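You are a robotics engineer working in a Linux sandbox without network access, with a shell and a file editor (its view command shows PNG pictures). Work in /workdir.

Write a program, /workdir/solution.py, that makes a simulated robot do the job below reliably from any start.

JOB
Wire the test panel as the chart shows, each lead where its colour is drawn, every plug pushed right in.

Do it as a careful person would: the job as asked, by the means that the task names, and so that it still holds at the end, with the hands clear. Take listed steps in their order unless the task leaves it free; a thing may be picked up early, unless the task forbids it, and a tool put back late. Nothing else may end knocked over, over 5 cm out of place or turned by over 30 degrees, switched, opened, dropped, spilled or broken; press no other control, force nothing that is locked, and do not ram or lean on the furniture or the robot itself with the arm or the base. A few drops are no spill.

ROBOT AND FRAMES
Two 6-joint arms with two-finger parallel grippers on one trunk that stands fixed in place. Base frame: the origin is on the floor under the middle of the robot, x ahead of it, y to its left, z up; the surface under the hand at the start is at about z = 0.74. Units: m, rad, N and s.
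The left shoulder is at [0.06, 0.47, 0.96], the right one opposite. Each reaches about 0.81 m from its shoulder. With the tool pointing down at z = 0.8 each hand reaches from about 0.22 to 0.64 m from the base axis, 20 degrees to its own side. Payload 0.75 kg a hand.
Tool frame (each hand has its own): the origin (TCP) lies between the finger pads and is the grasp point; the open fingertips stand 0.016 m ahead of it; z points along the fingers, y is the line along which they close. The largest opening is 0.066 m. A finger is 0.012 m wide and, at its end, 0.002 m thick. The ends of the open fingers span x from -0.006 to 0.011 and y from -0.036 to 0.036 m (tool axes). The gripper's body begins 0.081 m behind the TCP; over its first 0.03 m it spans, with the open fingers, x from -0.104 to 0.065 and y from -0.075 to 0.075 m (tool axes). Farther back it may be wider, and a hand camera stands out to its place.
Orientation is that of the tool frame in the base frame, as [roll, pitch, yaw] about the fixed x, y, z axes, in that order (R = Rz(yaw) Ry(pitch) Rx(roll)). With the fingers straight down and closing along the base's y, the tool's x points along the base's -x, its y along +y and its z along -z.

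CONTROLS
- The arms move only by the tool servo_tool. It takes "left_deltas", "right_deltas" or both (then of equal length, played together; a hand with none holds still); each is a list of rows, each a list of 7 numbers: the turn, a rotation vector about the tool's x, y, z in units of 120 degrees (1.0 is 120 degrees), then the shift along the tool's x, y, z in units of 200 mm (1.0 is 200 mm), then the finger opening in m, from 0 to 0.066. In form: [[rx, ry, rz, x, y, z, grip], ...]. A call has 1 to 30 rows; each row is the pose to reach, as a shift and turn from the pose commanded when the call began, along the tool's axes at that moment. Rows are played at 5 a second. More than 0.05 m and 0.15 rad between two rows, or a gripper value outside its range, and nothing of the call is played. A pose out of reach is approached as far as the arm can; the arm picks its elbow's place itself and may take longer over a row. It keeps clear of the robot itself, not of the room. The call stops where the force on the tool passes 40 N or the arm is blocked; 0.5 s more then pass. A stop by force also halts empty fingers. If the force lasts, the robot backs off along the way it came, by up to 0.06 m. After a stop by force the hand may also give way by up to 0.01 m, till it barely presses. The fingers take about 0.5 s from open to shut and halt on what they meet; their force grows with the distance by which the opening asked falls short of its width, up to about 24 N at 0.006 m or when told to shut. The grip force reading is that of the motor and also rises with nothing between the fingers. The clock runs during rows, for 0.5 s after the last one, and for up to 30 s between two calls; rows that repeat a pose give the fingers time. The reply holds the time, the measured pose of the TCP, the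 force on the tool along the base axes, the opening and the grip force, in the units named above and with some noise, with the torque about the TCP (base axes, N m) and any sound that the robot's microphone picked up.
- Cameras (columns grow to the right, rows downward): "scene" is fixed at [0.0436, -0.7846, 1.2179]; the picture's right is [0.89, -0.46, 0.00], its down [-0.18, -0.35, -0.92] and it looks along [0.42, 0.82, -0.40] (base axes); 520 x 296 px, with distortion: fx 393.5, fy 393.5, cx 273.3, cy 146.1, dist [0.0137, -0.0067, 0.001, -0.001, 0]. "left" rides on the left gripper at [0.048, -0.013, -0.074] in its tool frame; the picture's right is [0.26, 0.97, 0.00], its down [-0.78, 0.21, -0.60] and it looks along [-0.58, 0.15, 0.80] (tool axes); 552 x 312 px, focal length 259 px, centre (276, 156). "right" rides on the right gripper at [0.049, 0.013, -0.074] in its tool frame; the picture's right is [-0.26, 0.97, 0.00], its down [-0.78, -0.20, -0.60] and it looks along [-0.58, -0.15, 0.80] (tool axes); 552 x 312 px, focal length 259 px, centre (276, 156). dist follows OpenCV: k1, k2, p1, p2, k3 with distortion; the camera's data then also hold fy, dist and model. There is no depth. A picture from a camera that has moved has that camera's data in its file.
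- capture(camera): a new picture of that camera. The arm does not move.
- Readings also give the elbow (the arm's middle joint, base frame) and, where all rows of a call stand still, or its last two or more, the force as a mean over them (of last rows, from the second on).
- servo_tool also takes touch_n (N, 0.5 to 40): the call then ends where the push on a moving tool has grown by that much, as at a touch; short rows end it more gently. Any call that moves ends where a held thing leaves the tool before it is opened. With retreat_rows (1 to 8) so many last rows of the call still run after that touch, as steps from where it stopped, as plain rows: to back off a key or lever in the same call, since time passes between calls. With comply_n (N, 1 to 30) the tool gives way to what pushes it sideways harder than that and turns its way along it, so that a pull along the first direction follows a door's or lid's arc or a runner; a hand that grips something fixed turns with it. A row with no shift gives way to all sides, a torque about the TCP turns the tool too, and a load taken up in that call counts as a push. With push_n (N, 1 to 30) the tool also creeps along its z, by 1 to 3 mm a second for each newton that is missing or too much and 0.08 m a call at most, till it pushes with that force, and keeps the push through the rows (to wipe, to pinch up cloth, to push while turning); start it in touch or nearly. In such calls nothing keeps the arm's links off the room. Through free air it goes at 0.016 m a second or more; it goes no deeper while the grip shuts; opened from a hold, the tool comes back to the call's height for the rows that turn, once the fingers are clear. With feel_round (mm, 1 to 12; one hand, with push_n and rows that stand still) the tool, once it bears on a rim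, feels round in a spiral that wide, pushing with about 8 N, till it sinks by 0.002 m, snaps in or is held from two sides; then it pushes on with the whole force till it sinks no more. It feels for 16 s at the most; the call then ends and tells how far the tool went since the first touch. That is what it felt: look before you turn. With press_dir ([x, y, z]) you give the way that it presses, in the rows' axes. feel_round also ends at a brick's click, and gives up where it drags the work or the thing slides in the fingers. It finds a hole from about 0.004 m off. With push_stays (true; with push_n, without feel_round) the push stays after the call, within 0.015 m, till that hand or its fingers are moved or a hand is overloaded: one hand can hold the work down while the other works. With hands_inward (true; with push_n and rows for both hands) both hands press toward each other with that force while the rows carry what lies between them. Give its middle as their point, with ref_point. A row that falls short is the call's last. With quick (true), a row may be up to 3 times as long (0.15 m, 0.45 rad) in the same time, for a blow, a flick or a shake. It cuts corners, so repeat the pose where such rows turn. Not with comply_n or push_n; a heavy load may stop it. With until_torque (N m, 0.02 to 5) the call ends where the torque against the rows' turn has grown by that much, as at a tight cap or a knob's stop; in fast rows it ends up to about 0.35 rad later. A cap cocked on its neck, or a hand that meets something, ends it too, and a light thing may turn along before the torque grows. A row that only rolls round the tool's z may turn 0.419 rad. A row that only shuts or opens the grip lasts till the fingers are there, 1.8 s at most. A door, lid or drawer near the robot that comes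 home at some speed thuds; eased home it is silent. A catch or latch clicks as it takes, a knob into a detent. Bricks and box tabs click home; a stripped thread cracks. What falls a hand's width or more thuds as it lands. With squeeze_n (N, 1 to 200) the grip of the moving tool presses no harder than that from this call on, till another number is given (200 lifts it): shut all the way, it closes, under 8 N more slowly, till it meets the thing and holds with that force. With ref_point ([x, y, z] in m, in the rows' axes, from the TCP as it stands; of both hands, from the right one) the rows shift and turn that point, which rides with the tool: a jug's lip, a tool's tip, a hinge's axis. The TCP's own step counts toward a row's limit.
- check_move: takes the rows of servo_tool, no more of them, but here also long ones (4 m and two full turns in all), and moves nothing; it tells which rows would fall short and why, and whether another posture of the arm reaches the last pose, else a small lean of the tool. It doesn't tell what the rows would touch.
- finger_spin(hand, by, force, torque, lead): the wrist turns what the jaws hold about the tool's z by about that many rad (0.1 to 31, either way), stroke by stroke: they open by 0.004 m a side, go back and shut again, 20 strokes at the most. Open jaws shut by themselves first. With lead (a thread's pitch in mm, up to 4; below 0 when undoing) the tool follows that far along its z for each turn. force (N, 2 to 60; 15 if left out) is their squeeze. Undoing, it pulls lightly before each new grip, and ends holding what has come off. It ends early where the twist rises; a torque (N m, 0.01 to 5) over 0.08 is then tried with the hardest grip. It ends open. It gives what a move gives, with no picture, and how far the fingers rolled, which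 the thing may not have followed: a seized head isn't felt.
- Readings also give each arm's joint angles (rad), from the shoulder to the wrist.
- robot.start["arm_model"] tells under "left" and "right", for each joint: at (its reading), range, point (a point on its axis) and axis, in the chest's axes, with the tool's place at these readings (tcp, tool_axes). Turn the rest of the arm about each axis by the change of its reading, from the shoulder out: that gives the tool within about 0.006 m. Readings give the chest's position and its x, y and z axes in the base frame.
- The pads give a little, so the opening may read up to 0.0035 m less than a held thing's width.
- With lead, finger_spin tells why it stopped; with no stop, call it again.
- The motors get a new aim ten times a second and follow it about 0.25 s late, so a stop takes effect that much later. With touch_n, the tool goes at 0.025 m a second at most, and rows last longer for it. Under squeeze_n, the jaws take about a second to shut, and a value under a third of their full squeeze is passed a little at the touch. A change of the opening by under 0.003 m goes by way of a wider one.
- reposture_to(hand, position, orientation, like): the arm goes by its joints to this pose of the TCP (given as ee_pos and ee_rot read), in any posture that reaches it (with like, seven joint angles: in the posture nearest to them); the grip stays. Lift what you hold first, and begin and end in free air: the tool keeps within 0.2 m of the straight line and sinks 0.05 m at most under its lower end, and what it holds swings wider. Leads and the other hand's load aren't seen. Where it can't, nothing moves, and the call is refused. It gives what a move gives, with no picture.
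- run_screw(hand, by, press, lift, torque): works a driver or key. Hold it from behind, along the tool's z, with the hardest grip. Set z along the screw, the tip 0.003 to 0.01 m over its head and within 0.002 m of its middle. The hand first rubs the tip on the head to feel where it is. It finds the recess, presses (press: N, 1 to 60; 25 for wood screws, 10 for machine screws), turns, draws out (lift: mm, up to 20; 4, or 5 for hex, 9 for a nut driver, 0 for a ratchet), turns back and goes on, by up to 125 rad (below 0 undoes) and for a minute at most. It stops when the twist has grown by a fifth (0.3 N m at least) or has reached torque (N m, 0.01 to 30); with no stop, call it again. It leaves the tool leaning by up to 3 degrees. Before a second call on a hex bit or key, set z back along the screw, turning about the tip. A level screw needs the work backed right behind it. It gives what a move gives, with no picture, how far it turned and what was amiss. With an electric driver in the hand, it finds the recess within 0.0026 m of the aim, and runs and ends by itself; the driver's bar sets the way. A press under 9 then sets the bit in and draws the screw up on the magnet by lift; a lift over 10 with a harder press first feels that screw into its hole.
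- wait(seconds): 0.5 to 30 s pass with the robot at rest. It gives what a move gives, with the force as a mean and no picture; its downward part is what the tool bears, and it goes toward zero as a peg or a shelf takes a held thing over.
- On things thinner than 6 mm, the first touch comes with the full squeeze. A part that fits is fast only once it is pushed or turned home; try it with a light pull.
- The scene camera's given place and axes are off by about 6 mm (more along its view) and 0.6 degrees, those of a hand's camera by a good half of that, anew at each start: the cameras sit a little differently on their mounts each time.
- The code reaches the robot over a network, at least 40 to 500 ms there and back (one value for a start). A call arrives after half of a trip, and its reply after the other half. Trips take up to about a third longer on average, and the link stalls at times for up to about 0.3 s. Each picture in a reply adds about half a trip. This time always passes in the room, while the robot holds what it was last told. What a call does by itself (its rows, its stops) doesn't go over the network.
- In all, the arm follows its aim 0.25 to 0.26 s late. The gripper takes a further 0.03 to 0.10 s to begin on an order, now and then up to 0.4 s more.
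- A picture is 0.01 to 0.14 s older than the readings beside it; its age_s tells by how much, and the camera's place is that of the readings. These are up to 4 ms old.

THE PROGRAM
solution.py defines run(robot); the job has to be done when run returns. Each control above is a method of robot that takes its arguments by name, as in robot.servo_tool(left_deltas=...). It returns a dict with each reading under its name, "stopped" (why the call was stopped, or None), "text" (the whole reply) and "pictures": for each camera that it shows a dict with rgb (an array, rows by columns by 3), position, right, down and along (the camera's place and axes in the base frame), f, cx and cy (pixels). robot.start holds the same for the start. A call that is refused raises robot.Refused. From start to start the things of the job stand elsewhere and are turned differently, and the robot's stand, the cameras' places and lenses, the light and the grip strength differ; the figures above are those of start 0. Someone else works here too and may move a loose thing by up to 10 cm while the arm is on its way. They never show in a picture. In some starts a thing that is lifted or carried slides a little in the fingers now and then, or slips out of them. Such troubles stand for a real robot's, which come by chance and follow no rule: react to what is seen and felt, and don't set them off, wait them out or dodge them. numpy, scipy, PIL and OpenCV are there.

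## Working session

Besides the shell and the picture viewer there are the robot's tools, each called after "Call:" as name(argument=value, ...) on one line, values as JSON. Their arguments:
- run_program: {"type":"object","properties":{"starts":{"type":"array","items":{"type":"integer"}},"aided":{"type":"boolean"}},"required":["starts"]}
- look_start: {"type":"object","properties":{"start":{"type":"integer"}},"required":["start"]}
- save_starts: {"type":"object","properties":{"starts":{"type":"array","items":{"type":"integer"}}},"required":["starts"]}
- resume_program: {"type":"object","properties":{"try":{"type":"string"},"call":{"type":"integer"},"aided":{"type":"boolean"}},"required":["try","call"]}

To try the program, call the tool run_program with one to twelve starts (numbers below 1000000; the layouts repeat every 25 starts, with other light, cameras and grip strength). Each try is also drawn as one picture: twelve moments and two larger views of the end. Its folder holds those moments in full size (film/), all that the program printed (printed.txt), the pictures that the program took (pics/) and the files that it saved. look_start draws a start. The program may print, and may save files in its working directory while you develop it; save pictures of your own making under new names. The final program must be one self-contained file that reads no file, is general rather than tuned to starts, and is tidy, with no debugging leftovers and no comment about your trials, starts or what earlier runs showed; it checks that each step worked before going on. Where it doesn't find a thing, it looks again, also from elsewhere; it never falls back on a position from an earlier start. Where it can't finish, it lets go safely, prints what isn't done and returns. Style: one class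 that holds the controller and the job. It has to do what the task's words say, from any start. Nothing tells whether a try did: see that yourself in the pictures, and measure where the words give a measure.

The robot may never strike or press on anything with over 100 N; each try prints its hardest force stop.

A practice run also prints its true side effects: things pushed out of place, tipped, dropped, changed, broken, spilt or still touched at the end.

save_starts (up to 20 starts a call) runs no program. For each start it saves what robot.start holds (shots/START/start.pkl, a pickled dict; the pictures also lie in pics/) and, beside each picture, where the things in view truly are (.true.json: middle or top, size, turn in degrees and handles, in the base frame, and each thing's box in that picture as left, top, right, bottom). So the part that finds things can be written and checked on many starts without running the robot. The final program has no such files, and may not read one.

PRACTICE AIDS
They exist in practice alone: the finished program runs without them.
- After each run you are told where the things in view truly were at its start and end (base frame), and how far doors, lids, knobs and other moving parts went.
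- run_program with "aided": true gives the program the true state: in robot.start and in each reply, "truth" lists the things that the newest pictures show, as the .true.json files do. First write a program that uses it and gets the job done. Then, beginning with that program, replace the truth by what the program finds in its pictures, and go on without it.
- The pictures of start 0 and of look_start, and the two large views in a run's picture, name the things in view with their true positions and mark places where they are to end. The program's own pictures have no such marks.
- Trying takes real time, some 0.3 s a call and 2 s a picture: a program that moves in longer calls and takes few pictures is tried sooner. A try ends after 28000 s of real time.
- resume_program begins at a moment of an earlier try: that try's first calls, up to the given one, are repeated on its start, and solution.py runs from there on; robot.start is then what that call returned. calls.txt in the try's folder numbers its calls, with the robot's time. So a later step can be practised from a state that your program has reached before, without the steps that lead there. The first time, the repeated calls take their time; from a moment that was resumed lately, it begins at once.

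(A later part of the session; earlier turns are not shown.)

```bash
cd /workdir && ls && wc -l wiring.py dev/*.py && cat wiring.py
```

```text
dev
mk.py
mont.py
off.py
pics
runs
shots
solution.py
start0
v
wiring.py
  639 wiring.py
   42 dev/an_fing.py
   19 dev/an_fric.py
   38 dev/an_pose.py
   38 dev/an_pose2.py
  159 dev/base.py
   19 dev/e1.py
   18 dev/e2.py
   15 dev/e3.py
   28 dev/e4.py
   12 dev/e5.py
   45 dev/harness.py
   59 dev/meas1.py
   59 dev/rings.py
   16 dev/t_ik.py
 1206 total
"""Wires the test panel as its chart shows, using the two hand cameras."""
from types import SimpleNamespace

import cv2
import numpy as np
from scipy.optimize import least_squares, linear_sum_assignment
from scipy.spatial.transform import Rotation

HANDS = ("left", "right")
UP = np.array([0.0, 0.0, 1.0])
JOINTS = [0, 1, 3, 4, 5, 6]
OPEN = 0.066

# The panel, in its own frame: x away from its front, y to the left, z = 0 on its face.
SOCKETS = np.array([[0.056 * row, 0.038 * k, 0.0]
                    for row, ks in ((1, (3, 2, 0.5, -0.5, -2, -3)),
                                    (0, (3, 2, 1, 0, -1, -2, -3)),
                                    (-1, (3, 2, 0, -2, -3))) for k in ks])
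RING = 0.0075
FACE = np.array([0.088, 0.142])
PANEL_HEIGHT = 0.043
TEXEL = 0.0005

# A plug, by the distance from the tip of its pin.
PIN, BARREL, PLUG = 0.016, 0.042, 0.052
PIN_RADIUS, RADIUS, CONE_RADII = 0.002, 0.006, (0.0042, 0.0025)

# The outline of an open finger's end in the tool frame.
FINGER = np.array([[0.016, 0.0504, -0.02], [0.0091, 0.0332, 0.016],
                   [-0.0008, 0.0329, 0.0155], [-0.0133, 0.0362, -0.02]])

# How far each joint's command leads its reading while it turns up or down.
LAG = np.array([[0.002, 0.007, 0.008, 0.004, 0.002, 0.005],
                [-0.002, -0.020, -0.008, -0.008, -0.007, -0.004]])
# Spread of the joint offsets, the wrist's flex and the camera's mount.
CALIBRATION = np.array([0.025, 0.008, 0.008, 0.06, 0.05, 0.05, 0.012, 0.015, 0.003]
                       + [0.004] * 3 + [0.005] * 3)


def unit(v):
    return v / np.linalg.norm(v, axis=-1, keepdims=True)


def turn(vector):
    return cv2.Rodrigues(np.asarray(vector, float))[0]


def turn_of(matrix):
    return Rotation.from_matrix(matrix).as_rotvec()


def about_z(a):
    c, s = np.cos(a), np.sin(a)
    return np.array([[c, -s, 0], [s, c, 0], [0, 0, 1]])


def about_y(a):
    c, s = np.cos(a), np.sin(a)
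    return np.array([[c, 0, s], [0, 1, 0], [-s, 0, c]])


def leaning(azimuth, tilt, camera_up=False):
    """Tool axes with the fingers tilted from straight down toward an azimuth (degrees)."""
    axes = about_z(np.radians(azimuth)) @ about_y(np.pi - np.radians(tilt))
    return axes @ about_z(np.pi) if camera_up else axes


def sample(image, uv):
    """Bilinear samples of an image at an array of pixel places."""
    flat = np.asarray(uv, np.float32).reshape(-1, 2)
    count = len(flat)
    flat = np.pad(flat, ((0, -count % 256), (0, 0))).reshape(-1, 256, 2)
    out = cv2.remap(image, flat, None, cv2.INTER_LINEAR, borderMode=cv2.BORDER_REPLICATE)
    return out.reshape((-1,) + image.shape[2:])[:count].reshape(uv.shape[:-1] + image.shape[2:])


class Trouble(Exception):
    """A step did not work out."""


class Wiring:
    def __init__(self, robot):
        self.robot = robot
        self.reply = robot.start
        self.arms = {hand: self.describe_arm(hand) for hand in HANDS}
        self.panel = None
        self.texture = None
        self.marks = None
        self.seated = {}

    def note(self, *words, **things):
        """Hook for development."""

    # ------------------------------------------------------------------ arm model

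    def describe_arm(self, hand):
        start = self.robot.start
        model = start["arm_model"][hand]
        points = np.array(model["point"])
        upper = points[3] - points[1]
        arm = SimpleNamespace(
            name=hand, side=-model["axis"][0][2], limits=np.array(model["range"])[JOINTS].T,
            shoulder=points[1] + np.round(start["chest position"], 3),
            upper=np.linalg.norm(upper), fore=np.linalg.norm(points[5] - points[3]),
            hand=np.linalg.norm(model["tcp"] - points[5]),
            bend=np.arctan2(np.cross(UP, upper) @ model["axis"][1], upper[2]) - model["at"][1],
            calibration=np.zeros(len(CALIBRATION)), spread=np.diag(CALIBRATION ** 2),
            drift=np.zeros(6), lag=LAG.copy(), grip=OPEN, fingers=None)
        position, axes = self.reading(arm)
        picture = start["pictures"][hand]
        arm.mount = (axes.T @ (picture["position"] - position), axes.T @ self.camera_axes(picture))
        arm.q = np.array(model["at"])[JOINTS]
        arm.command = (position, axes)
        return arm

    def reading(self, arm):
        return (np.array(self.reply[arm.name + "_ee_pos"]),
                Rotation.from_euler("xyz", self.reply[arm.name + "_ee_rot"]).as_matrix())

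    @staticmethod
    def camera_axes(picture):
        u, _, v = np.linalg.svd(np.array([picture[k] for k in ("right", "down", "along")]).T)
        return u @ v

    @staticmethod
    def links(arm, q):
        """Elbow, wrist and TCP, and the axes of the forearm, the wrist and the tool."""
        waist = about_z(-arm.side * q[0])
        fore = waist @ about_y(q[1] + q[2])
        wrist = fore @ about_z(-arm.side * q[3])
        tool = wrist @ about_y(q[4]) @ about_z(-arm.side * q[5])
        elbow = arm.shoulder + arm.upper * (waist @ about_y(q[1] + arm.bend))[:, 2]
        centre = elbow + arm.fore * fore[:, 2]
        return elbow, centre, centre + arm.hand * tool[:, 2], fore, wrist, tool

    def forward(self, arm, q):
        links = self.links(arm, q)
        return links[2], links[5]

    @staticmethod
    def inverse(arm, position, axes):
        """The joint angles of both wrist postures for a pose; none if it is too far."""
        reach = position - arm.hand * axes[:, 2] - arm.shoulder
        cosine = (reach @ reach - arm.upper ** 2 - arm.fore ** 2) / (2 * arm.upper * arm.fore)
        if abs(cosine) > 1:
            return []
        fold = np.arccos(cosine)
        waist = np.arctan2(reach[1], reach[0])
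        lift = (np.arctan2(np.hypot(reach[0], reach[1]), reach[2])
                - np.arctan2(arm.fore * np.sin(fold), arm.upper + arm.fore * cosine))
        w = (about_z(waist) @ about_y(lift + fold)).T @ axes
        return [np.array([-arm.side * waist, lift - arm.bend, fold + arm.bend,
                          -arm.side * np.arctan2(f * w[1, 2], f * w[0, 2]),
                          f * np.arccos(np.clip(w[2, 2], -1, 1)),
                          -arm.side * np.arctan2(f * w[2, 1], -f * w[2, 0])]) for f in (1, -1)]

    def joint_error(self, arm, q, calibration):
        """True minus read joint angles: offsets, and the wrist's flex under the hand's weight."""
        _, _, _, fore, wrist, tool = self.links(arm, q)
        torque = np.cross(0.08 * tool[:, 2] - 0.01 * tool[:, 0], -8.3 * UP)
        load = np.array([-arm.side * fore[:, 2], wrist[:, 1], -arm.side * tool[:, 2]]) @ torque
        return calibration[:6] + np.r_[0, 0, 0, calibration[6:9] * load]

    def tool_at(self, arm, q, calibration=None):
        calibration = arm.calibration if calibration is None else calibration
        return self.forward(arm, q + self.joint_error(arm, q, calibration))

    @staticmethod
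    def camera_mount(arm, calibration=None):
        calibration = arm.calibration if calibration is None else calibration
        return arm.mount[0] + calibration[9:12], turn(calibration[12:]) @ arm.mount[1]

    def camera_at(self, arm, q, calibration=None):
        position, axes = self.tool_at(arm, q, calibration)
        offset, mounting = self.camera_mount(arm, calibration)
        return position + axes @ offset, axes @ mounting

    def tool(self, arm):
        """Where the tool truly is, as far as the model and the last picture tell."""
        position, axes = self.tool_at(arm, arm.q)
        return position + arm.drift[:3], turn(arm.drift[3:]) @ axes

    def postures(self, arm, position, axes, margin=0.1):
        """Joint readings at which the tool truly has this pose."""
        found = []
        for true in self.inverse(arm, position - arm.drift[:3], turn(-arm.drift[3:]) @ axes):
            q = true - self.joint_error(arm, true, arm.calibration)
            q = true - self.joint_error(arm, q, arm.calibration)
            if (q > arm.limits[0] + margin).all() and (q < arm.limits[1] - margin).all() \
                    and q[2] > 0.45:
                found.append(q)
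        return found

    def posture(self, arm, position, axes, near=None, margin=0.03):
        near = arm.q if near is None else near
        found = self.postures(arm, position, axes, margin)
        if not found:
            raise Trouble(f"the {arm.name} arm cannot reach {np.round(position, 3)}")
        return min(found, key=lambda q: np.abs(q - near).sum())

    # --------------------------------------------------------------------- motion

    def call(self, name, **arguments):
        reply = getattr(self.robot, name)(**arguments)
        if name != "capture":
            self.reply = reply
            for arm in self.arms.values():
                coarse = np.array(reply[arm.name + "_joint angles"])[JOINTS]
                arm.q = self.joints_of(arm, *self.reading(arm), coarse)
        return reply

    def joints_of(self, arm, position, axes, near):
        found = [q for q in self.inverse(arm, position, axes) if np.abs(q - near).max() < 0.1]
        return found[0] if found else near

    def play(self, arm, poses, **options):
        """Commands a list of poses in one call; tells whether the call ran to its end."""
        position, axes = arm.command
        rows = [[float(v) for v in np.r_[turn_of(axes.T @ r) / np.radians(120),
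                                         axes.T @ (p - position) / 0.2, arm.grip]]
                for p, r in poses]
        reply = self.call("servo_tool", **{arm.name + "_deltas": rows}, **options)
        arm.command = poses[-1]
        short = any("out of reach" in key for key in reply)
        if reply["stopped"] or short or "push_n" in options:
            arm.command = self.reading(arm)
        return not (reply["stopped"] or short)

    def follow(self, arm, path, speed=0.2, hold=0, **options):
        """Moves through joint readings, leading each joint by its friction."""
        sense = np.zeros(6)
        now = self.joints_of(arm, *arm.command, arm.q)
        lead, before, poses = now - arm.q, arm.q, []
        for q in path:
            step = q - before
            sense = np.where(np.abs(step) > 4e-4, np.sign(step), sense)
            lead = np.where(sense > 0, arm.lag[0], np.where(sense < 0, arm.lag[1], lead))
            before, last = q, poses[-1] if poses else arm.command
            for count in range(1, 200):
                part = [self.forward(arm, now + (q + lead - now) * (i + 1) / count)
                        for i in range(count)]
                if all(np.linalg.norm(a[0] - b[0]) < min(0.045, speed / 5 + 0.012)
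                       and np.trace(a[1].T @ b[1]) > 1 + 2 * np.cos(0.14)
                       for a, b in zip([last] + part, part)):
                    break
            poses += part
            now = q + lead
        poses += [poses[-1]] * hold
        start = arm.q
        for first in range(0, len(poses), 24):
            if not self.play(arm, poses[first:first + 24], **options):
                return False
        if not options and len(poses) < 8:
            for row, moved in enumerate((arm.q - start > 0.002, arm.q - start < -0.002)):
                seen = np.clip(now - arm.q, LAG[row] - 0.012, LAG[row] + 0.012)
                moved &= sense == 1 - 2 * row
                arm.lag[row, moved] += 0.6 * (seen - arm.lag[row])[moved]
        return True

    def line(self, arm, position, axes=None, speed=0.12, **options):
        """Moves the tool along a straight line."""
        here, now = self.tool(arm)
        twist = turn_of(now.T @ (now if axes is None else axes))
        count = int(max(np.linalg.norm(position - here) * 5 / speed,
                        np.linalg.norm(twist) / 0.1)) + 1
        path = [arm.q]
        for share in np.arange(1, count + 1) / count:
            path.append(self.posture(arm, here + share * (position - here),
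                                     now @ turn(share * twist), path[-1]))
        return self.follow(arm, path[1:], speed, **options)

    def swing(self, arm, q):
        """Moves by the joints, easing out at the end."""
        arm.drift = np.zeros(6)
        ease = min(0.5, 0.04 / max(np.abs(q - arm.q).max(), 1e-6))
        return self.follow(arm, [q + (arm.q - q) * ease, q])

    def set_grip(self, arm, opening, **options):
        arm.grip = opening
        self.play(arm, [arm.command], **options)
        return self.reply[arm.name + "_width"]

    # -------------------------------------------------------------------- cameras

    def look(self, arm):
        """Takes a picture, placed as well as the arm's model and the panel in it allow."""
        picture = self.call("capture", camera=arm.name)["pictures"][arm.name]
        axes = self.camera_axes(picture) @ arm.mount[1].T
        arm.q = self.joints_of(arm, picture["position"] - axes @ arm.mount[0], axes, arm.q)
        rgb = np.ascontiguousarray(picture["rgb"], dtype=np.float32)
        view = SimpleNamespace(arm=arm, q=arm.q, rgb=rgb, grey=rgb.mean(axis=2), f=picture["f"],
                               centre=np.array([picture["cx"], picture["cy"]]) - 0.5, fixed=False,
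                               opening=self.reply[arm.name + "_width"])
        view.position, view.axes = self.camera_at(arm, arm.q)
        if self.texture is not None and not self.fix_on_panel(view):
            position, axes = self.tool(arm)
            offset, mounting = self.camera_mount(arm)
            view.position, view.axes = position + axes @ offset, axes @ mounting
        return view

    @staticmethod
    def project(view, points, shift=None):
        position, axes = view.position, view.axes
        if shift is not None:
            position, axes = position + shift[:3], turn(shift[3:]) @ axes
        local = (points - position) @ axes
        return local[..., :2] / np.maximum(local[..., 2:], 1e-3) * view.f + view.centre

    @staticmethod
    def rays(view, uv):
        flat = (np.asarray(uv, float) - view.centre) / view.f
        return np.concatenate([flat, np.ones_like(flat[..., :1])], axis=-1) @ view.axes.T

    def on_level(self, view, uv, height):
        """Where the rays of pixels meet a level plane, and their depths there."""
        rays = self.rays(view, uv)
        depth = (height - view.position[2]) / np.minimum(rays[..., 2], -1e-3)
        return view.position + rays * depth[..., None], depth

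    @staticmethod
    def inside(view, uv, margin=0):
        return ((uv >= margin) & (uv <= np.array(view.grey.shape[::-1]) - 1 - margin)).all(axis=-1)

    def hand_view(self, view):
        """The same picture with its camera placed in the tool frame."""
< truncated lines 354-418 >
...s = []
        for numbers, which in sorted(guesses, key=guesses.get)[-40:]:
            mapping = cv2.findHomography(SOCKETS[list(numbers), :2], rings[list(which), :2])[0]
            if mapping is not None:
                uv = cv2.perspectiveTransform(SOCKETS[None, :, :2], mapping)[0]
                gaps = np.linalg.norm(uv[:, None] - rings[:, :2], axis=2)
                hits = np.where(gaps.min(axis=1) < 1.5)[0]
                fits.append((hits, rings[gaps.argmin(axis=1)[hits], :2]))
        fits.sort(key=lambda fit: -len(fit[0]))
        if not fits or len(fits[0][0]) < 7:
            return None
        numbers, uv = fits[0]
        for others, places in fits[1:]:
            shared = np.linalg.norm(uv[:, None] - places, axis=2) < 0.1
            if len(others) == len(numbers) and (numbers[:, None] != others)[shared].any():
                return None
        return numbers, uv

    def finger_outline(self, views):
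        """Pixels on the edges of the open fingers' ends, each with the edge that it lies on."""
        light = np.percentile([view.grey for view in views], 80, axis=0).astype(np.float32)
        light = cv2.GaussianBlur(np.minimum(light, 170), (0, 0), 0.7)
        local = self.hand_view(views[0])
        edges = [(FINGER[a] * [1, side, 1], FINGER[a + 1] * [1, side, 1], side)
                 for side in (-1, 1) for a in range(3)]
        shares = (np.linspace(0.45, 0.92, 8), np.linspace(0.25, 0.75, 5), np.linspace(0.08, 0.55, 8))
        points = np.array([a + s * (b - a) for k, (a, b, _) in enumerate(edges) for s in shares[k % 3]])
        along = np.array([self.project(local, b) - self.project(local, a)
                          for k, (a, b, _) in enumerate(edges) for _ in shares[k % 3]])
        normals = unit(along[:, ::-1] * [1, -1]) * -np.sign(points[:, 1:2])
        grid = np.arange(-0.012, 0.0121, 0.001)
        shifts = np.array(np.meshgrid(grid, grid[6:-6], grid)).reshape(3, -1).T
        uv = self.project(local, points - shifts[:, None])
        contrast = (sample(light, uv + 2 * normals) - sample(light, uv - 2 * normals)).mean(axis=1)
        uv = uv[contrast.argmax()]
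        steps = np.arange(-5, 5.01, 0.25)
        slope = np.gradient(sample(light, uv[:, None] + steps[:, None] * normals[:, None]), axis=1)
        weights = np.maximum(slope - 0.5 * slope.max(axis=1, keepdims=True), 0) + 1e-9
        places = uv + normals * (weights @ steps / weights.sum(axis=1))[:, None]
        return points, normals, places

    def calibrate(self, views):
        """Fits the panel's place and both arms' errors to the sockets and fingers seen."""
        outlines = {hand: self.finger_outline([v for v in views if v.arm.name == hand])
                    for hand in HANDS}
        size = len(CALIBRATION)

        def residuals(x):
            out = []
            for k, hand in enumerate(HANDS):
                arm, calibration = self.arms[hand], x[4 + k * size:4 + (k + 1) * size]
                for view in views:
                    if view.arm is arm and view.rings:
                        view.position, view.axes = self.camera_at(arm, view.q, calibration)
                        uv = self.project(view, self.on_panel(SOCKETS[view.rings[0]], x[:4]))
                        out.append((uv - view.rings[1]).ravel() * 3 / np.sqrt(len(uv)))
                points, normals, places = outlines[hand]
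                local = self.hand_view(next(v for v in views if v.arm is arm))
                local.position, local.axes = self.camera_mount(arm, calibration)
                out.append(((self.project(local, points) - places) * normals).sum(axis=1) * 0.7)
                out.append(calibration / CALIBRATION)
            return np.concatenate(out)

        fit = least_squares(residuals, np.r_[self.panel, np.zeros(2 * size)], loss="soft_l1",
                            x_scale=np.r_[[0.01] * 4, CALIBRATION, CALIBRATION], max_nfev=30)
        self.panel = fit.x[:4]
        for k, hand in enumerate(HANDS):
            part = slice(4 + k * size, 4 + (k + 1) * size)
            self.arms[hand].calibration = fit.x[part].copy()
            self.arms[hand].spread = 4 * np.linalg.inv(fit.jac[:, part].T @ fit.jac[:, part])
        self.note("calibrated", self.panel, np.sqrt(np.mean(fit.fun ** 2)), np.abs(fit.fun).max())
        for view in views:
            view.position, view.axes = self.camera_at(view.arm, view.q)
            if view.rings:
                self.place_view(view, self.on_panel(SOCKETS[view.rings[0]]), view.rings[1],
                                np.diag([0.002] * 3 + [0.01] * 3) ** 2)

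    def place_view(self, view, points, uv, spread, start=None):
        """Shifts a picture's camera so that known points fall on their pixels."""
        shift, prior = np.zeros(6) if start is None else start, np.linalg.inv(spread)
        for softness in (4.0, 2.0, 1.0, 0.5, 0.4, 0.4):
            base = self.project(view, points, shift)
            jacobian = np.stack([(self.project(view, points, shift + d) - base).ravel() / 1e-5
                                 for d in np.eye(6) * 1e-5], axis=1)
            gaps = np.linalg.norm(uv - base, axis=1)
            weights = np.repeat(1 / (1 + (gaps / softness) ** 2) ** 2, 2) / (0.6 * softness) ** 2
            information = jacobian.T * weights @ jacobian + prior
            shift += np.linalg.solve(information,
                                     jacobian.T * weights @ (uv - base).ravel() - prior @ shift)
        view.position, view.axes = view.position + shift[:3], turn(shift[3:]) @ view.axes
        return shift, np.linalg.inv(information), gaps < 0.9

    def face_points(self):
        x, y = np.meshgrid(*(np.arange(-half, half, TEXEL) for half in FACE), indexing="ij")
        return np.stack([x, y, np.zeros_like(x)], axis=-1)

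    def learn_texture(self, views):
        """Joins the pictures to a flat map of the panel's print, and picks marks on it."""
        points = self.on_panel(self.face_points())
        layers, weights = [], []
        for view in views:
            uv = self.project(view, points)
            flat = sample(view.grey, uv)
            free = cv2.erode((self.inside(view, uv) & (sample(
                self.finger_mask(view).astype(np.float32), uv) == 0)).astype(np.uint8), np.ones((9, 9)))
            paper = cv2.GaussianBlur(cv2.morphologyEx(flat, cv2.MORPH_CLOSE, np.ones((41, 41))), (0, 0), 6)
            layers.append(flat / (paper + 1))
            sight = view.position - points
            weights.append(free * (sight[..., 2] / np.linalg.norm(sight, axis=2) ** 3) ** 2)
        layers, weights = np.array(layers), np.array(weights)
        order = layers.argsort(axis=0)
        share = np.take_along_axis(weights, order, 0).cumsum(axis=0)
        median = np.take_along_axis(np.take_along_axis(layers, order, 0),
                                    (share >= share[-1] / 2).argmax(axis=0)[None], 0)
        weights = weights * np.exp(-((layers - median) / 0.25) ** 2)
        total = weights.sum(axis=0)
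        self.texture = np.where(total > 0, (layers * weights).sum(axis=0) / (total + 1e-12),
                                1).astype(np.float32)
        usable = cv2.erode((total > 0).astype(np.uint8), np.ones((37, 37)), borderValue=0)
        for socket in SOCKETS:
            cv2.circle(usable, tuple(int(v) for v in ((socket[:2] + FACE) / TEXEL)[::-1]), 24, 0, -1)
        corners = cv2.goodFeaturesToTrack(cv2.GaussianBlur(self.texture, (0, 0), 1.5), 70, 0.04, 20,
                                          mask=usable, blockSize=17)[:, 0, ::-1]
        self.marks = np.vstack([SOCKETS, np.c_[corners * TEXEL - FACE, np.zeros(len(corners))]])

    def match_marks(self, view, reach):
        """Finds the panel's marks within some pixels of where they are expected."""
        height, width = view.grey.shape
        corners = np.array([[0, 0], [0.05, 0], [0.05, 0.05], [0, 0.05]])
        centre = np.clip(((self.on_level(view, [width / 2, height / 8], self.panel[2])[0]
                           - self.panel[:3]) @ about_z(self.panel[3]))[:2], -FACE, FACE)
        local = (self.on_panel(np.c_[corners + centre, np.zeros(4)]) - view.position) @ view.axes
        plane = np.c_[(local[1] - local[0]) / 0.05, (local[3] - local[0]) / 0.05, local[0]]
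        plane = plane @ [[0, TEXEL, -FACE[0] - centre[0]], [TEXEL, 0, -FACE[1] - centre[1]], [0, 0, 1]]
        lens = np.array([[3 * view.f, 0, 3 * view.centre[0] + 1], [0, 3 * view.f, 3 * view.centre[1] + 1],
                         [0, 0, 1]])
        drawn = cv2.warpPerspective(self.texture, lens @ plane, (3 * width, 3 * height), borderValue=1)
        drawn = cv2.GaussianBlur(cv2.resize(drawn, (width, height), interpolation=cv2.INTER_AREA), (0, 0), 0.8)
        grey = cv2.GaussianBlur(view.grey, (0, 0), 0.6)
        covered = self.finger_mask(view)
        points, places = [], []
        for number, point in enumerate(self.on_panel(self.marks)):
            sight = view.position - point
            depth = -sight @ view.axes[:, 2]
            if number in self.seated or depth < 0.04 or sight[2] < 0.2 * np.linalg.norm(sight):
                continue
            uv = self.project(view, point)
            box = self.project(view, point + 0.009 * np.array([[1, 0, 0], [0, 1, 0], [0.7, 0.7, 0], [0.7, -0.7, 0]]))
            a, b = np.clip(np.abs(box - uv).max(axis=0), 5, 26).astype(int)
            u, v = np.round(uv).astype(int)
            if not (a < u < width - a - 1 and b < v < height - b - 1) \
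                    or covered[v - b:v + b + 1, u - a:u + a + 1].mean() > 0.1:
                continue
            left, top = max(u - a - reach, 0), max(v - b - reach, 0)
            score = cv2.matchTemplate(grey[top:v + b + reach + 1, left:u + a + reach + 1],
                                      drawn[v - b:v + b + 1, u - a:u + a + 1], cv2.TM_CCOEFF_NORMED)
            _, best, _, (i, j) = cv2.minMaxLoc(score)
            if best > 0.72 and 0 < i < score.shape[1] - 1 and 0 < j < score.shape[0] - 1:
                patch = score[j - 1:j + 2, i - 1:i + 2]
                slope = np.array([patch[1, 2] - patch[1, 0], patch[2, 1] - patch[0, 1]]) / 2
                cross = (patch[2, 2] + patch[0, 0] - patch[0, 2] - patch[2, 0]) / 4
                bend = np.array([[patch[1, 2] + patch[1, 0] - 2 * best, cross],
                                 [cross, patch[2, 1] + patch[0, 1] - 2 * best]]) - 1e-4 * np.eye(2)
                fine = np.clip(-np.linalg.solve(bend, slope), -1, 1)
                points.append(point)
                places.append(uv + [left + i + a - u, top + j + b - v] + fine)
        return np.array(points).reshape(-1, 3), np.array(places).reshape(-1, 2)

    def fix_on_panel(self, view):
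        """Places a picture by the panel's print, and lets the arm's model learn from it."""
        arm = view.arm
        guess = (view.position, view.axes)
        columns = []
        for change in np.diag(CALIBRATION * 1e-3):
            position, axes = self.camera_at(arm, view.q, arm.calibration + change)
            columns.append(np.r_[position - guess[0], turn_of(axes @ guess[1].T)] / change.max())
        jacobian = np.array(columns).T
        spread = jacobian @ arm.spread @ jacobian.T + np.diag([0.0015] * 3 + [0.007] * 3) ** 2
        points, uv = self.match_marks(view, 14)
        if len(points) < 4:
            return False
        gaps = uv - self.project(view, points)
        votes = np.linalg.norm(gaps[:, None] - gaps, axis=2) < 4
        agreed = votes[votes.sum(axis=1).argmax()]
        if agreed.sum() < 4:
            return False
        ray = unit(self.rays(view, uv[agreed])).mean(axis=0)
        view.axes = turn(np.cross(ray, unit(points[agreed] - view.position).mean(axis=0))) @ view.axes
        self.place_view(view, points, uv, 4 * spread)
        points, uv = self.match_marks(view, 4)
        if len(points) >= 4:
            self.place_view(view, points, uv, 4 * spread)
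            start = np.r_[view.position - guess[0], turn_of(view.axes @ guess[1].T)]
            good = np.linalg.norm(self.project(view, points) - uv, axis=1) < 1.2
        if len(points) < 4 or good.sum() < max(4, 0.5 * len(good)):
            view.position, view.axes = guess
            return False
        view.position, view.axes = guess
        shift, remaining, good = self.place_view(view, points[good], uv[good], spread, start)
        gain = arm.spread @ jacobian.T @ np.linalg.inv(spread)
        arm.calibration = arm.calibration + 0.5 * gain @ shift
        arm.spread = arm.spread - 0.3 * gain @ (spread - remaining) @ gain.T
        offset, mounting = self.camera_mount(arm)
        axes = view.axes @ mounting.T
        model = self.tool_at(arm, view.q)
        arm.drift = np.r_[view.position - axes @ offset - model[0], turn_of(axes @ model[1].T)]
        view.fixed = True
        self.note("fix", arm.name, good.sum(), len(points), 1000 * shift[:3], np.degrees(shift[3:]),
                  np.sqrt(np.mean((self.project(view, points) - uv) ** 2)))
        return True

    def park(self, arm):
        self.swing(arm, self.posture(arm, np.array([0.3, 0.38 * arm.side, 1.0]), leaning(0, 0), np.array([0, 0, 0, 0, 1, 0])))

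    def survey(self):
        """Finds the panel, calibrates both arms on it and maps its print."""
        views = []

        def glance(arm, position, axes):
            self.swing(arm, self.posture(arm, position, axes, np.array([0, 0, 0, 0, 1, 0])))
            view = self.look(arm)
            view.rings = self.match_rings(view)
            views.append(view)
            self.note("glance", arm.name, view.rings and view.rings[0])
            return view

        left, right = self.arms["left"], self.arms["right"]
        self.park(right)
        for x, y in ((0.36, 0.05), (0.40, 0.12), (0.32, -0.03), (0.30, 0.15), (0.26, 0.05)):
            view = glance(left, np.array([x, y, 0.98]), leaning(-45, 0))
            if view.rings:
                break
        else:
            raise Trouble("the panel was not found")
        numbers, uv = view.rings
        self.panel = least_squares(
            lambda x: (self.project(view, self.on_panel(SOCKETS[numbers], x)) - uv).ravel(),
            np.r_[self.on_level(view, uv, 0.8)[0].mean(axis=0), 0]).x
        for arm in (left, right):
            for azimuth, tilt, up, offset in ((10, 15, False, (-0.12, 0.02, 0.14)),
                                              (45, 5, False, (-0.06, 0.07, 0.14)),
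                                              (75, 15, False, (-0.02, 0.12, 0.13)),
                                              (100, 20, True, (-0.01, 0.0, 0.16)),
                                              (90, 45, True, (0.01, 0.07, 0.15))):
                glance(arm, self.panel[:3] + np.array(offset) * [1, arm.side, 1],
                       leaning(-arm.side * azimuth, tilt, up))
            self.park(arm)
        self.calibrate(views)
        self.learn_texture([view for view in views if view.rings])
        return views
```

```bash
cd /workdir && cat dev/harness.py mk.py off.py dev/e5.py mont.py
```

```text
# ---- development harness
import pickle, time, base64, zlib, traceback, copy
np.set_printoptions(precision=4, suppress=True, linewidth=220)
def _fmt(w):
    if isinstance(w, (float, np.floating)): return '%.4g' % w
    if isinstance(w, np.ndarray) and w.dtype.kind == 'f': return '[' + ' '.join('%.4g' % round(v, 4 if np.abs(w).max() < 1.5 else 1) for v in w.ravel()) + ']'
    return str(w)
class Dev(Wiring):
    def __init__(s, robot):
        s.log = []; s.ncall = 0; s.t0 = time.time(); s.states = {}
        super().__init__(robot)
    def note(s, *w, **k):
        print('%4d %5.0f %5.0f' % (s.ncall, s.reply['t'], time.time()-s.t0), *[_fmt(x) for x in w])
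    def call(s, name, **a):
        s.ncall += 1
        try:
            r = super().call(name, **a)
        except s.robot.Refused as e:
            s.log.append((name, a, e.args)); s.note('REFUSED', name, e); raise
        c = dict(r); c['pictures'] = {k: {**p, 'rgb': cv2.imencode('.png', np.ascontiguousarray(p['rgb'][..., ::-1]))[1].tobytes()} for k, p in r.get('pictures', {}).items()}
        s.log.append((name, a, c))
        x = [l for l in r['text'].split('\n')[1:] if not any(k in l for k in ('_ee_', '_ft_', '_torque', '_width', 'gripper_force', 'joint angles', 'elbow', 'chest', 'joints allow', 'mean force'))]
        if x: s.note('REPLY', ' | '.join(x)[:260])
        return r
    def state(s):
        return {k: v for k, v in vars(s).items() if k not in ('robot', 'log', 'states', 't0', 'reply')}
    def mark(s, name=None):
        s.states[s.ncall] = zlib.compress(pickle.dumps(s.state())); s.note('MARK', name)
    def load(s, blob):
        vars(s).update(pickle.loads(zlib.decompress(base64.b64decode(blob))))
    def save(s):
        if not getattr(s.robot, 'offline', False):
            pickle.dump(dict(start=s.robot.start, log=s.log, states=s.states, first=s.ncall-len(s.log), blob=globals().get('BLOB')), open('log.pkl', 'wb'))
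    def where(s, arm, tag=''):
        p, R = s.tool(arm); s.note(tag, arm.name, 'tool', p, 'z', R[:, 2], 'q', arm.q.round(2), 'F', s.reply[arm.name+'_ft_force'], 'w', s.reply[arm.name+'_width'])
    def snap(s, *cams):
        for c in cams: s.call('capture', camera=c)
def run(robot):
    d = Dev(robot)
    if globals().get('BLOB'): d.load(BLOB)
    try:
        experiment(d)
    finally:
        d.save()
"""mk.py experiment [run call]: builds solution.py for development"""
import sys, pickle, base64
s=open('wiring.py').read()+open('dev/harness.py').read()+open(f'dev/{sys.argv[1]}.py').read()
if len(sys.argv)>2:
    d=pickle.load(open(f'runs/{sys.argv[2]}/log.pkl','rb')); print(sorted(d['states']))
    s+='\nBLOB = %r\n'%base64.b64encode(d['states'][int(sys.argv[3])]).decode()
open('solution.py','w').write(s)
"""offline replay of a logged try with the present code"""
import pickle, sys, numpy as np, cv2, base64
class Done(Exception): pass
class Replay:
    offline=True
    class Refused(Exception): pass
    def __init__(s, run, at=None):
        s.d=pickle.load(open(f'/workdir/runs/{run}/log.pkl','rb')); s.start=s.d['start']; s.i=0 if at is None else at-s.d['first']
    def get(s,i):
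        r=dict(s.d['log'][i][2]); r['pictures']={k:{**p,'rgb':cv2.imdecode(np.frombuffer(p['rgb'],np.uint8),1)[...,::-1]} for k,p in r['pictures'].items()}; return r
    def __getattr__(s,name):
        def f(**a):
            if s.i>=len(s.d['log']): raise Done('end')
            n,b,r=s.d['log'][s.i]
            if n!=name: raise Done(f'diverged at {s.i+s.d["first"]+1}: {name} vs {n}')
            s.i+=1
            if isinstance(r,tuple): raise s.Refused(*r)
            return s.get(s.i-1)
        return f
def load(run, at=None, exp=None):
    G={}; exec(compile(open('/workdir/wiring.py').read(),'wiring.py','exec'),G); exec(compile(open('/workdir/dev/harness.py').read(),'dev/harness.py','exec'),G)
    if exp: exec(compile(open(f'/workdir/dev/{exp}.py').read(),f'dev/{exp}.py','exec'),G)
    r=Replay(run,at); d=G['Dev'](r)
    if at is not None and at in r.d['states']:
        d.load(base64.b64encode(r.d['states'][at]))
        j=r.i-1
        while j>=0 and (r.d['log'][j][0]=='capture' or isinstance(r.d['log'][j][2],tuple)): j-=1
        if j>=0: d.reply=r.get(j)
    elif r.d['blob']: d.load(r.d['blob'])
    return d,G
def experiment(d):
    d.survey(); d.mark('surveyed')
    for a in d.arms.values(): d.note(np.degrees(a.calibration[:6]), a.calibration[6:9]*1000, a.calibration[9:12]*1000, np.degrees(a.calibration[12:]))
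    for arm in d.arms.values():
        for k, az, tilt in ((8, 10, 45), (9, 45, 30), (1 if arm.side > 0 else 4, 40, 30)):
            R = leaning(-arm.side*az, tilt); p = d.on_panel(SOCKETS[k])
            d.swing(arm, d.posture(arm, p+[0, 0, .09], R, np.array([0, 0, 0, 0, 1, 0]))); arm.grip = 0.012
            for z in (.07, .05, .05, .045):
                d.line(arm, p+[0, 0, z], R); v = d.look(arm)
                t, A = d.tool(arm); d.note('err', 1000*(t-p-[0, 0, z]), np.degrees(turn_of(A@R.T)), arm.q.round(2))
            d.line(arm, p+[0, 0, .1], R)
        d.park(arm)
import sys, cv2, numpy as np
def mont(files, out, cols=2, scale=1.0, interp=cv2.INTER_CUBIC):
    ims=[cv2.imread(f) if isinstance(f,str) else f for f in files]
    ims=[cv2.resize(i,None,fx=scale,fy=scale,interpolation=interp) for i in ims]
    h=max(i.shape[0] for i in ims); w=max(i.shape[1] for i in ims)
    rows=(len(ims)+cols-1)//cols
    M=np.zeros((rows*h,cols*w,3),np.uint8)
    for k,i in enumerate(ims):
        M[k//cols*h:k//cols*h+i.shape[0],k%cols*w:k%cols*w+i.shape[1]]=i
    cv2.imwrite(out,M)
if __name__=='__main__':
    mont(sys.argv[4:],sys.argv[1],int(sys.argv[2]),float(sys.argv[3]))
```

```bash
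cd /workdir && sed -n 350,422p wiring.py
```

```text
    def find_rings(self, view):
        """Centres and long diameters of dark ellipses on a light ground."""
        grey = cv2.resize(view.grey, None, fx=2, fy=2, interpolation=cv2.INTER_CUBIC)
        shade = grey / (cv2.morphologyEx(grey, cv2.MORPH_CLOSE, np.ones((75, 75), np.uint8)) + 5)
        rings = []
        for level in (0.6, 0.45, 0.75):
            outlines, tree = cv2.findContours((shade < level).astype(np.uint8),
                                              cv2.RETR_CCOMP, cv2.CHAIN_APPROX_NONE)
            for outline, links in zip(outlines, tree[0] if outlines else []):
                if links[3] >= 0 or len(outline) < 24:
                    continue
                (u, v), (short, long), _ = cv2.fitEllipse(outline)
                ring = np.array([u / 2 - 0.25, v / 2 - 0.25, long / 2])
                if 6 < short and long < min(100, 3.5 * short) \
                        and abs(cv2.contourArea(outline) / (np.pi * short * long / 4) - 1) < 0.035 \
                        and all(np.linalg.norm(ring[:2] - other[:2]) > 3 for other in rings):
                    rings.append(ring)
        return np.array(rings).reshape(-1, 3)

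    def match_rings(self, view):
        """Tells which sockets a picture shows: their numbers and their pixels."""
        rings = self.find_rings(view)
        rays = self.rays(view, rings[:, :2])
        level = view.position[2] + rays[:, 2] * 2 * RING * view.f / rings[:, 2]
        rings = rings[(rays[:, 2] < -0.2) & (np.abs(level - 0.8) < 0.09)]
        if len(rings) < 6:
            return None
        seen = self.on_level(view, rings[:, :2], 0.8)[0] @ [1, 1j, 0]
        layout = SOCKETS @ [1, 1j, 0]
        pairs = np.array([(a, b) for a in range(len(layout)) for b in range(len(layout))
                          if 0 < abs(layout[a] - layout[b]) < 0.08])
        guesses = {}
        for i, j in zip(*np.triu_indices(len(seen), 1)):
            factor = (seen[j] - seen[i]) / (layout[pairs[:, 1]] - layout[pairs[:, 0]])
            likely = (np.abs(np.abs(factor) - 1) < 0.3) & (np.abs(np.angle(factor)) < 0.9)
            for k, a in zip(factor[likely], pairs[likely, 0]):
                gaps = np.abs((seen[i] + k * (layout - layout[a]))[:, None] - seen)
                hits = np.where(gaps.min(axis=1) < 0.011)[0]
                if len(hits) >= 6:
                    guesses[tuple(hits), tuple(gaps.argmin(axis=1)[hits])] = len(hits)
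        fits = []
        for numbers, which in sorted(guesses, key=guesses.get)[-40:]:
            mapping = cv2.findHomography(SOCKETS[list(numbers), :2], rings[list(which), :2])[0]
            if mapping is not None:
                uv = cv2.perspectiveTransform(SOCKETS[None, :, :2], mapping)[0]
                gaps = np.linalg.norm(uv[:, None] - rings[:, :2], axis=2)
                hits = np.where(gaps.min(axis=1) < 1.5)[0]
                fits.append((hits, rings[gaps.argmin(axis=1)[hits], :2]))
        fits.sort(key=lambda fit: -len(fit[0]))
        if not fits or len(fits[0][0]) < 7:
            return None
        numbers, uv = fits[0]
        for others, places in fits[1:]:
            shared = np.linalg.norm(uv[:, None] - places, axis=2) < 0.1
            if len(others) == len(numbers) and (numbers[:, None] != others)[shared].any():
                return None
        return numbers, uv

    def finger_outline(self, views):
        """Pixels on the edges of the open fingers' ends, each with the edge that it lies on."""
        light = np.percentile([view.grey for view in views], 80, axis=0).astype(np.float32)
        light = cv2.GaussianBlur(np.minimum(light, 170), (0, 0), 0.7)
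        local = self.hand_view(views[0])
        edges = [(FINGER[a] * [1, side, 1], FINGER[a + 1] * [1, side, 1], side)
                 for side in (-1, 1) for a in range(3)]
        shares = (np.linspace(0.45, 0.92, 8), np.linspace(0.25, 0.75, 5), np.linspace(0.08, 0.55, 8))
        points = np.array([a + s * (b - a) for k, (a, b, _) in enumerate(edges) for s in shares[k % 3]])
        along = np.array([self.project(local, b) - self.project(local, a)
                          for k, (a, b, _) in enumerate(edges) for _ in shares[k % 3]])
        normals = unit(along[:, ::-1] * [1, -1]) * -np.sign(points[:, 1:2])
        grid = np.arange(-0.012, 0.0121, 0.001)
        shifts = np.array(np.meshgrid(grid, grid[6:-6], grid)).reshape(3, -1).T
        uv = self.project(local, points - shifts[:, None])
```

View /workdir/start0/pics/000_scene.png

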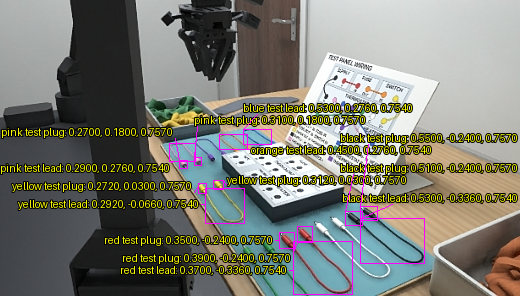

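```bash
cd /workdir && ls runs runs/007_start0 runs/007_start0/pics v | head -120
```

```text
runs:
003_start12
004_start0
005_start0
006_start0
007_start0
008_start0
008_start1
008_start5
008_start7
009_start0
009_start21

runs/007_start0:
calls.txt
film
film.png
log.pkl
pics
printed.txt
solution.py

runs/007_start0/pics:
031_right.json
031_right.png
032_left.json
032_left.png
033_scene.json
033_scene.png
035_right.json
035_right.png
036_left.json
036_left.png
037_scene.json
037_scene.png
039_right.json
039_right.png
040_left.json
040_left.png
041_scene.json
041_scene.png
043_right.json
043_right.png
044_left.json
044_left.png
045_scene.json
045_scene.png
047_right.json
047_right.png
048_left.json
048_left.png
049_scene.json
049_scene.png
051_right.json
051_right.png
052_left.json
052_left.png
053_scene.json
053_scene.png

v:
a.png
b.png
c.png
```

```bash
cd /workdir && P=runs/007_start0/pics; python mont.py v/a.png 3 1.0 $P/031_right.png $P/032_left.png $P/033_scene.png $P/043_right.png $P/044_left.png $P/045_scene.png $P/051_right.png $P/052_left.png $P/053_scene.png; sed -n 335,350p wiring.py
```

```text
                         [-0.016, 0.0, -0.02], [0.018, 0.0, -0.02], [-0.022, 0.0, -0.05]])
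        base = np.array([[x, y, z] for x in (-0.02, 0.021) for y, z in
                         ((0.0, -0.03), (0.024, -0.028), (0.04, -0.04), (0.04, -0.06), (0.0, -0.06))])
        for side in (-1, 1):
            for part in (body, base):
                uv = self.project(local, (part + [0, view.opening / 2, 0]) * [1, side, 1])
                cv2.fillConvexPoly(mask, cv2.convexHull(np.round(uv).astype(np.int32)), 1)
        return mask > 0

    # ---------------------------------------------------------------------- panel

    def on_panel(self, points, panel=None):
        panel = self.panel if panel is None else panel
        return points @ about_z(panel[3]).T + panel[:3]

    def find_rings(self, view):
```

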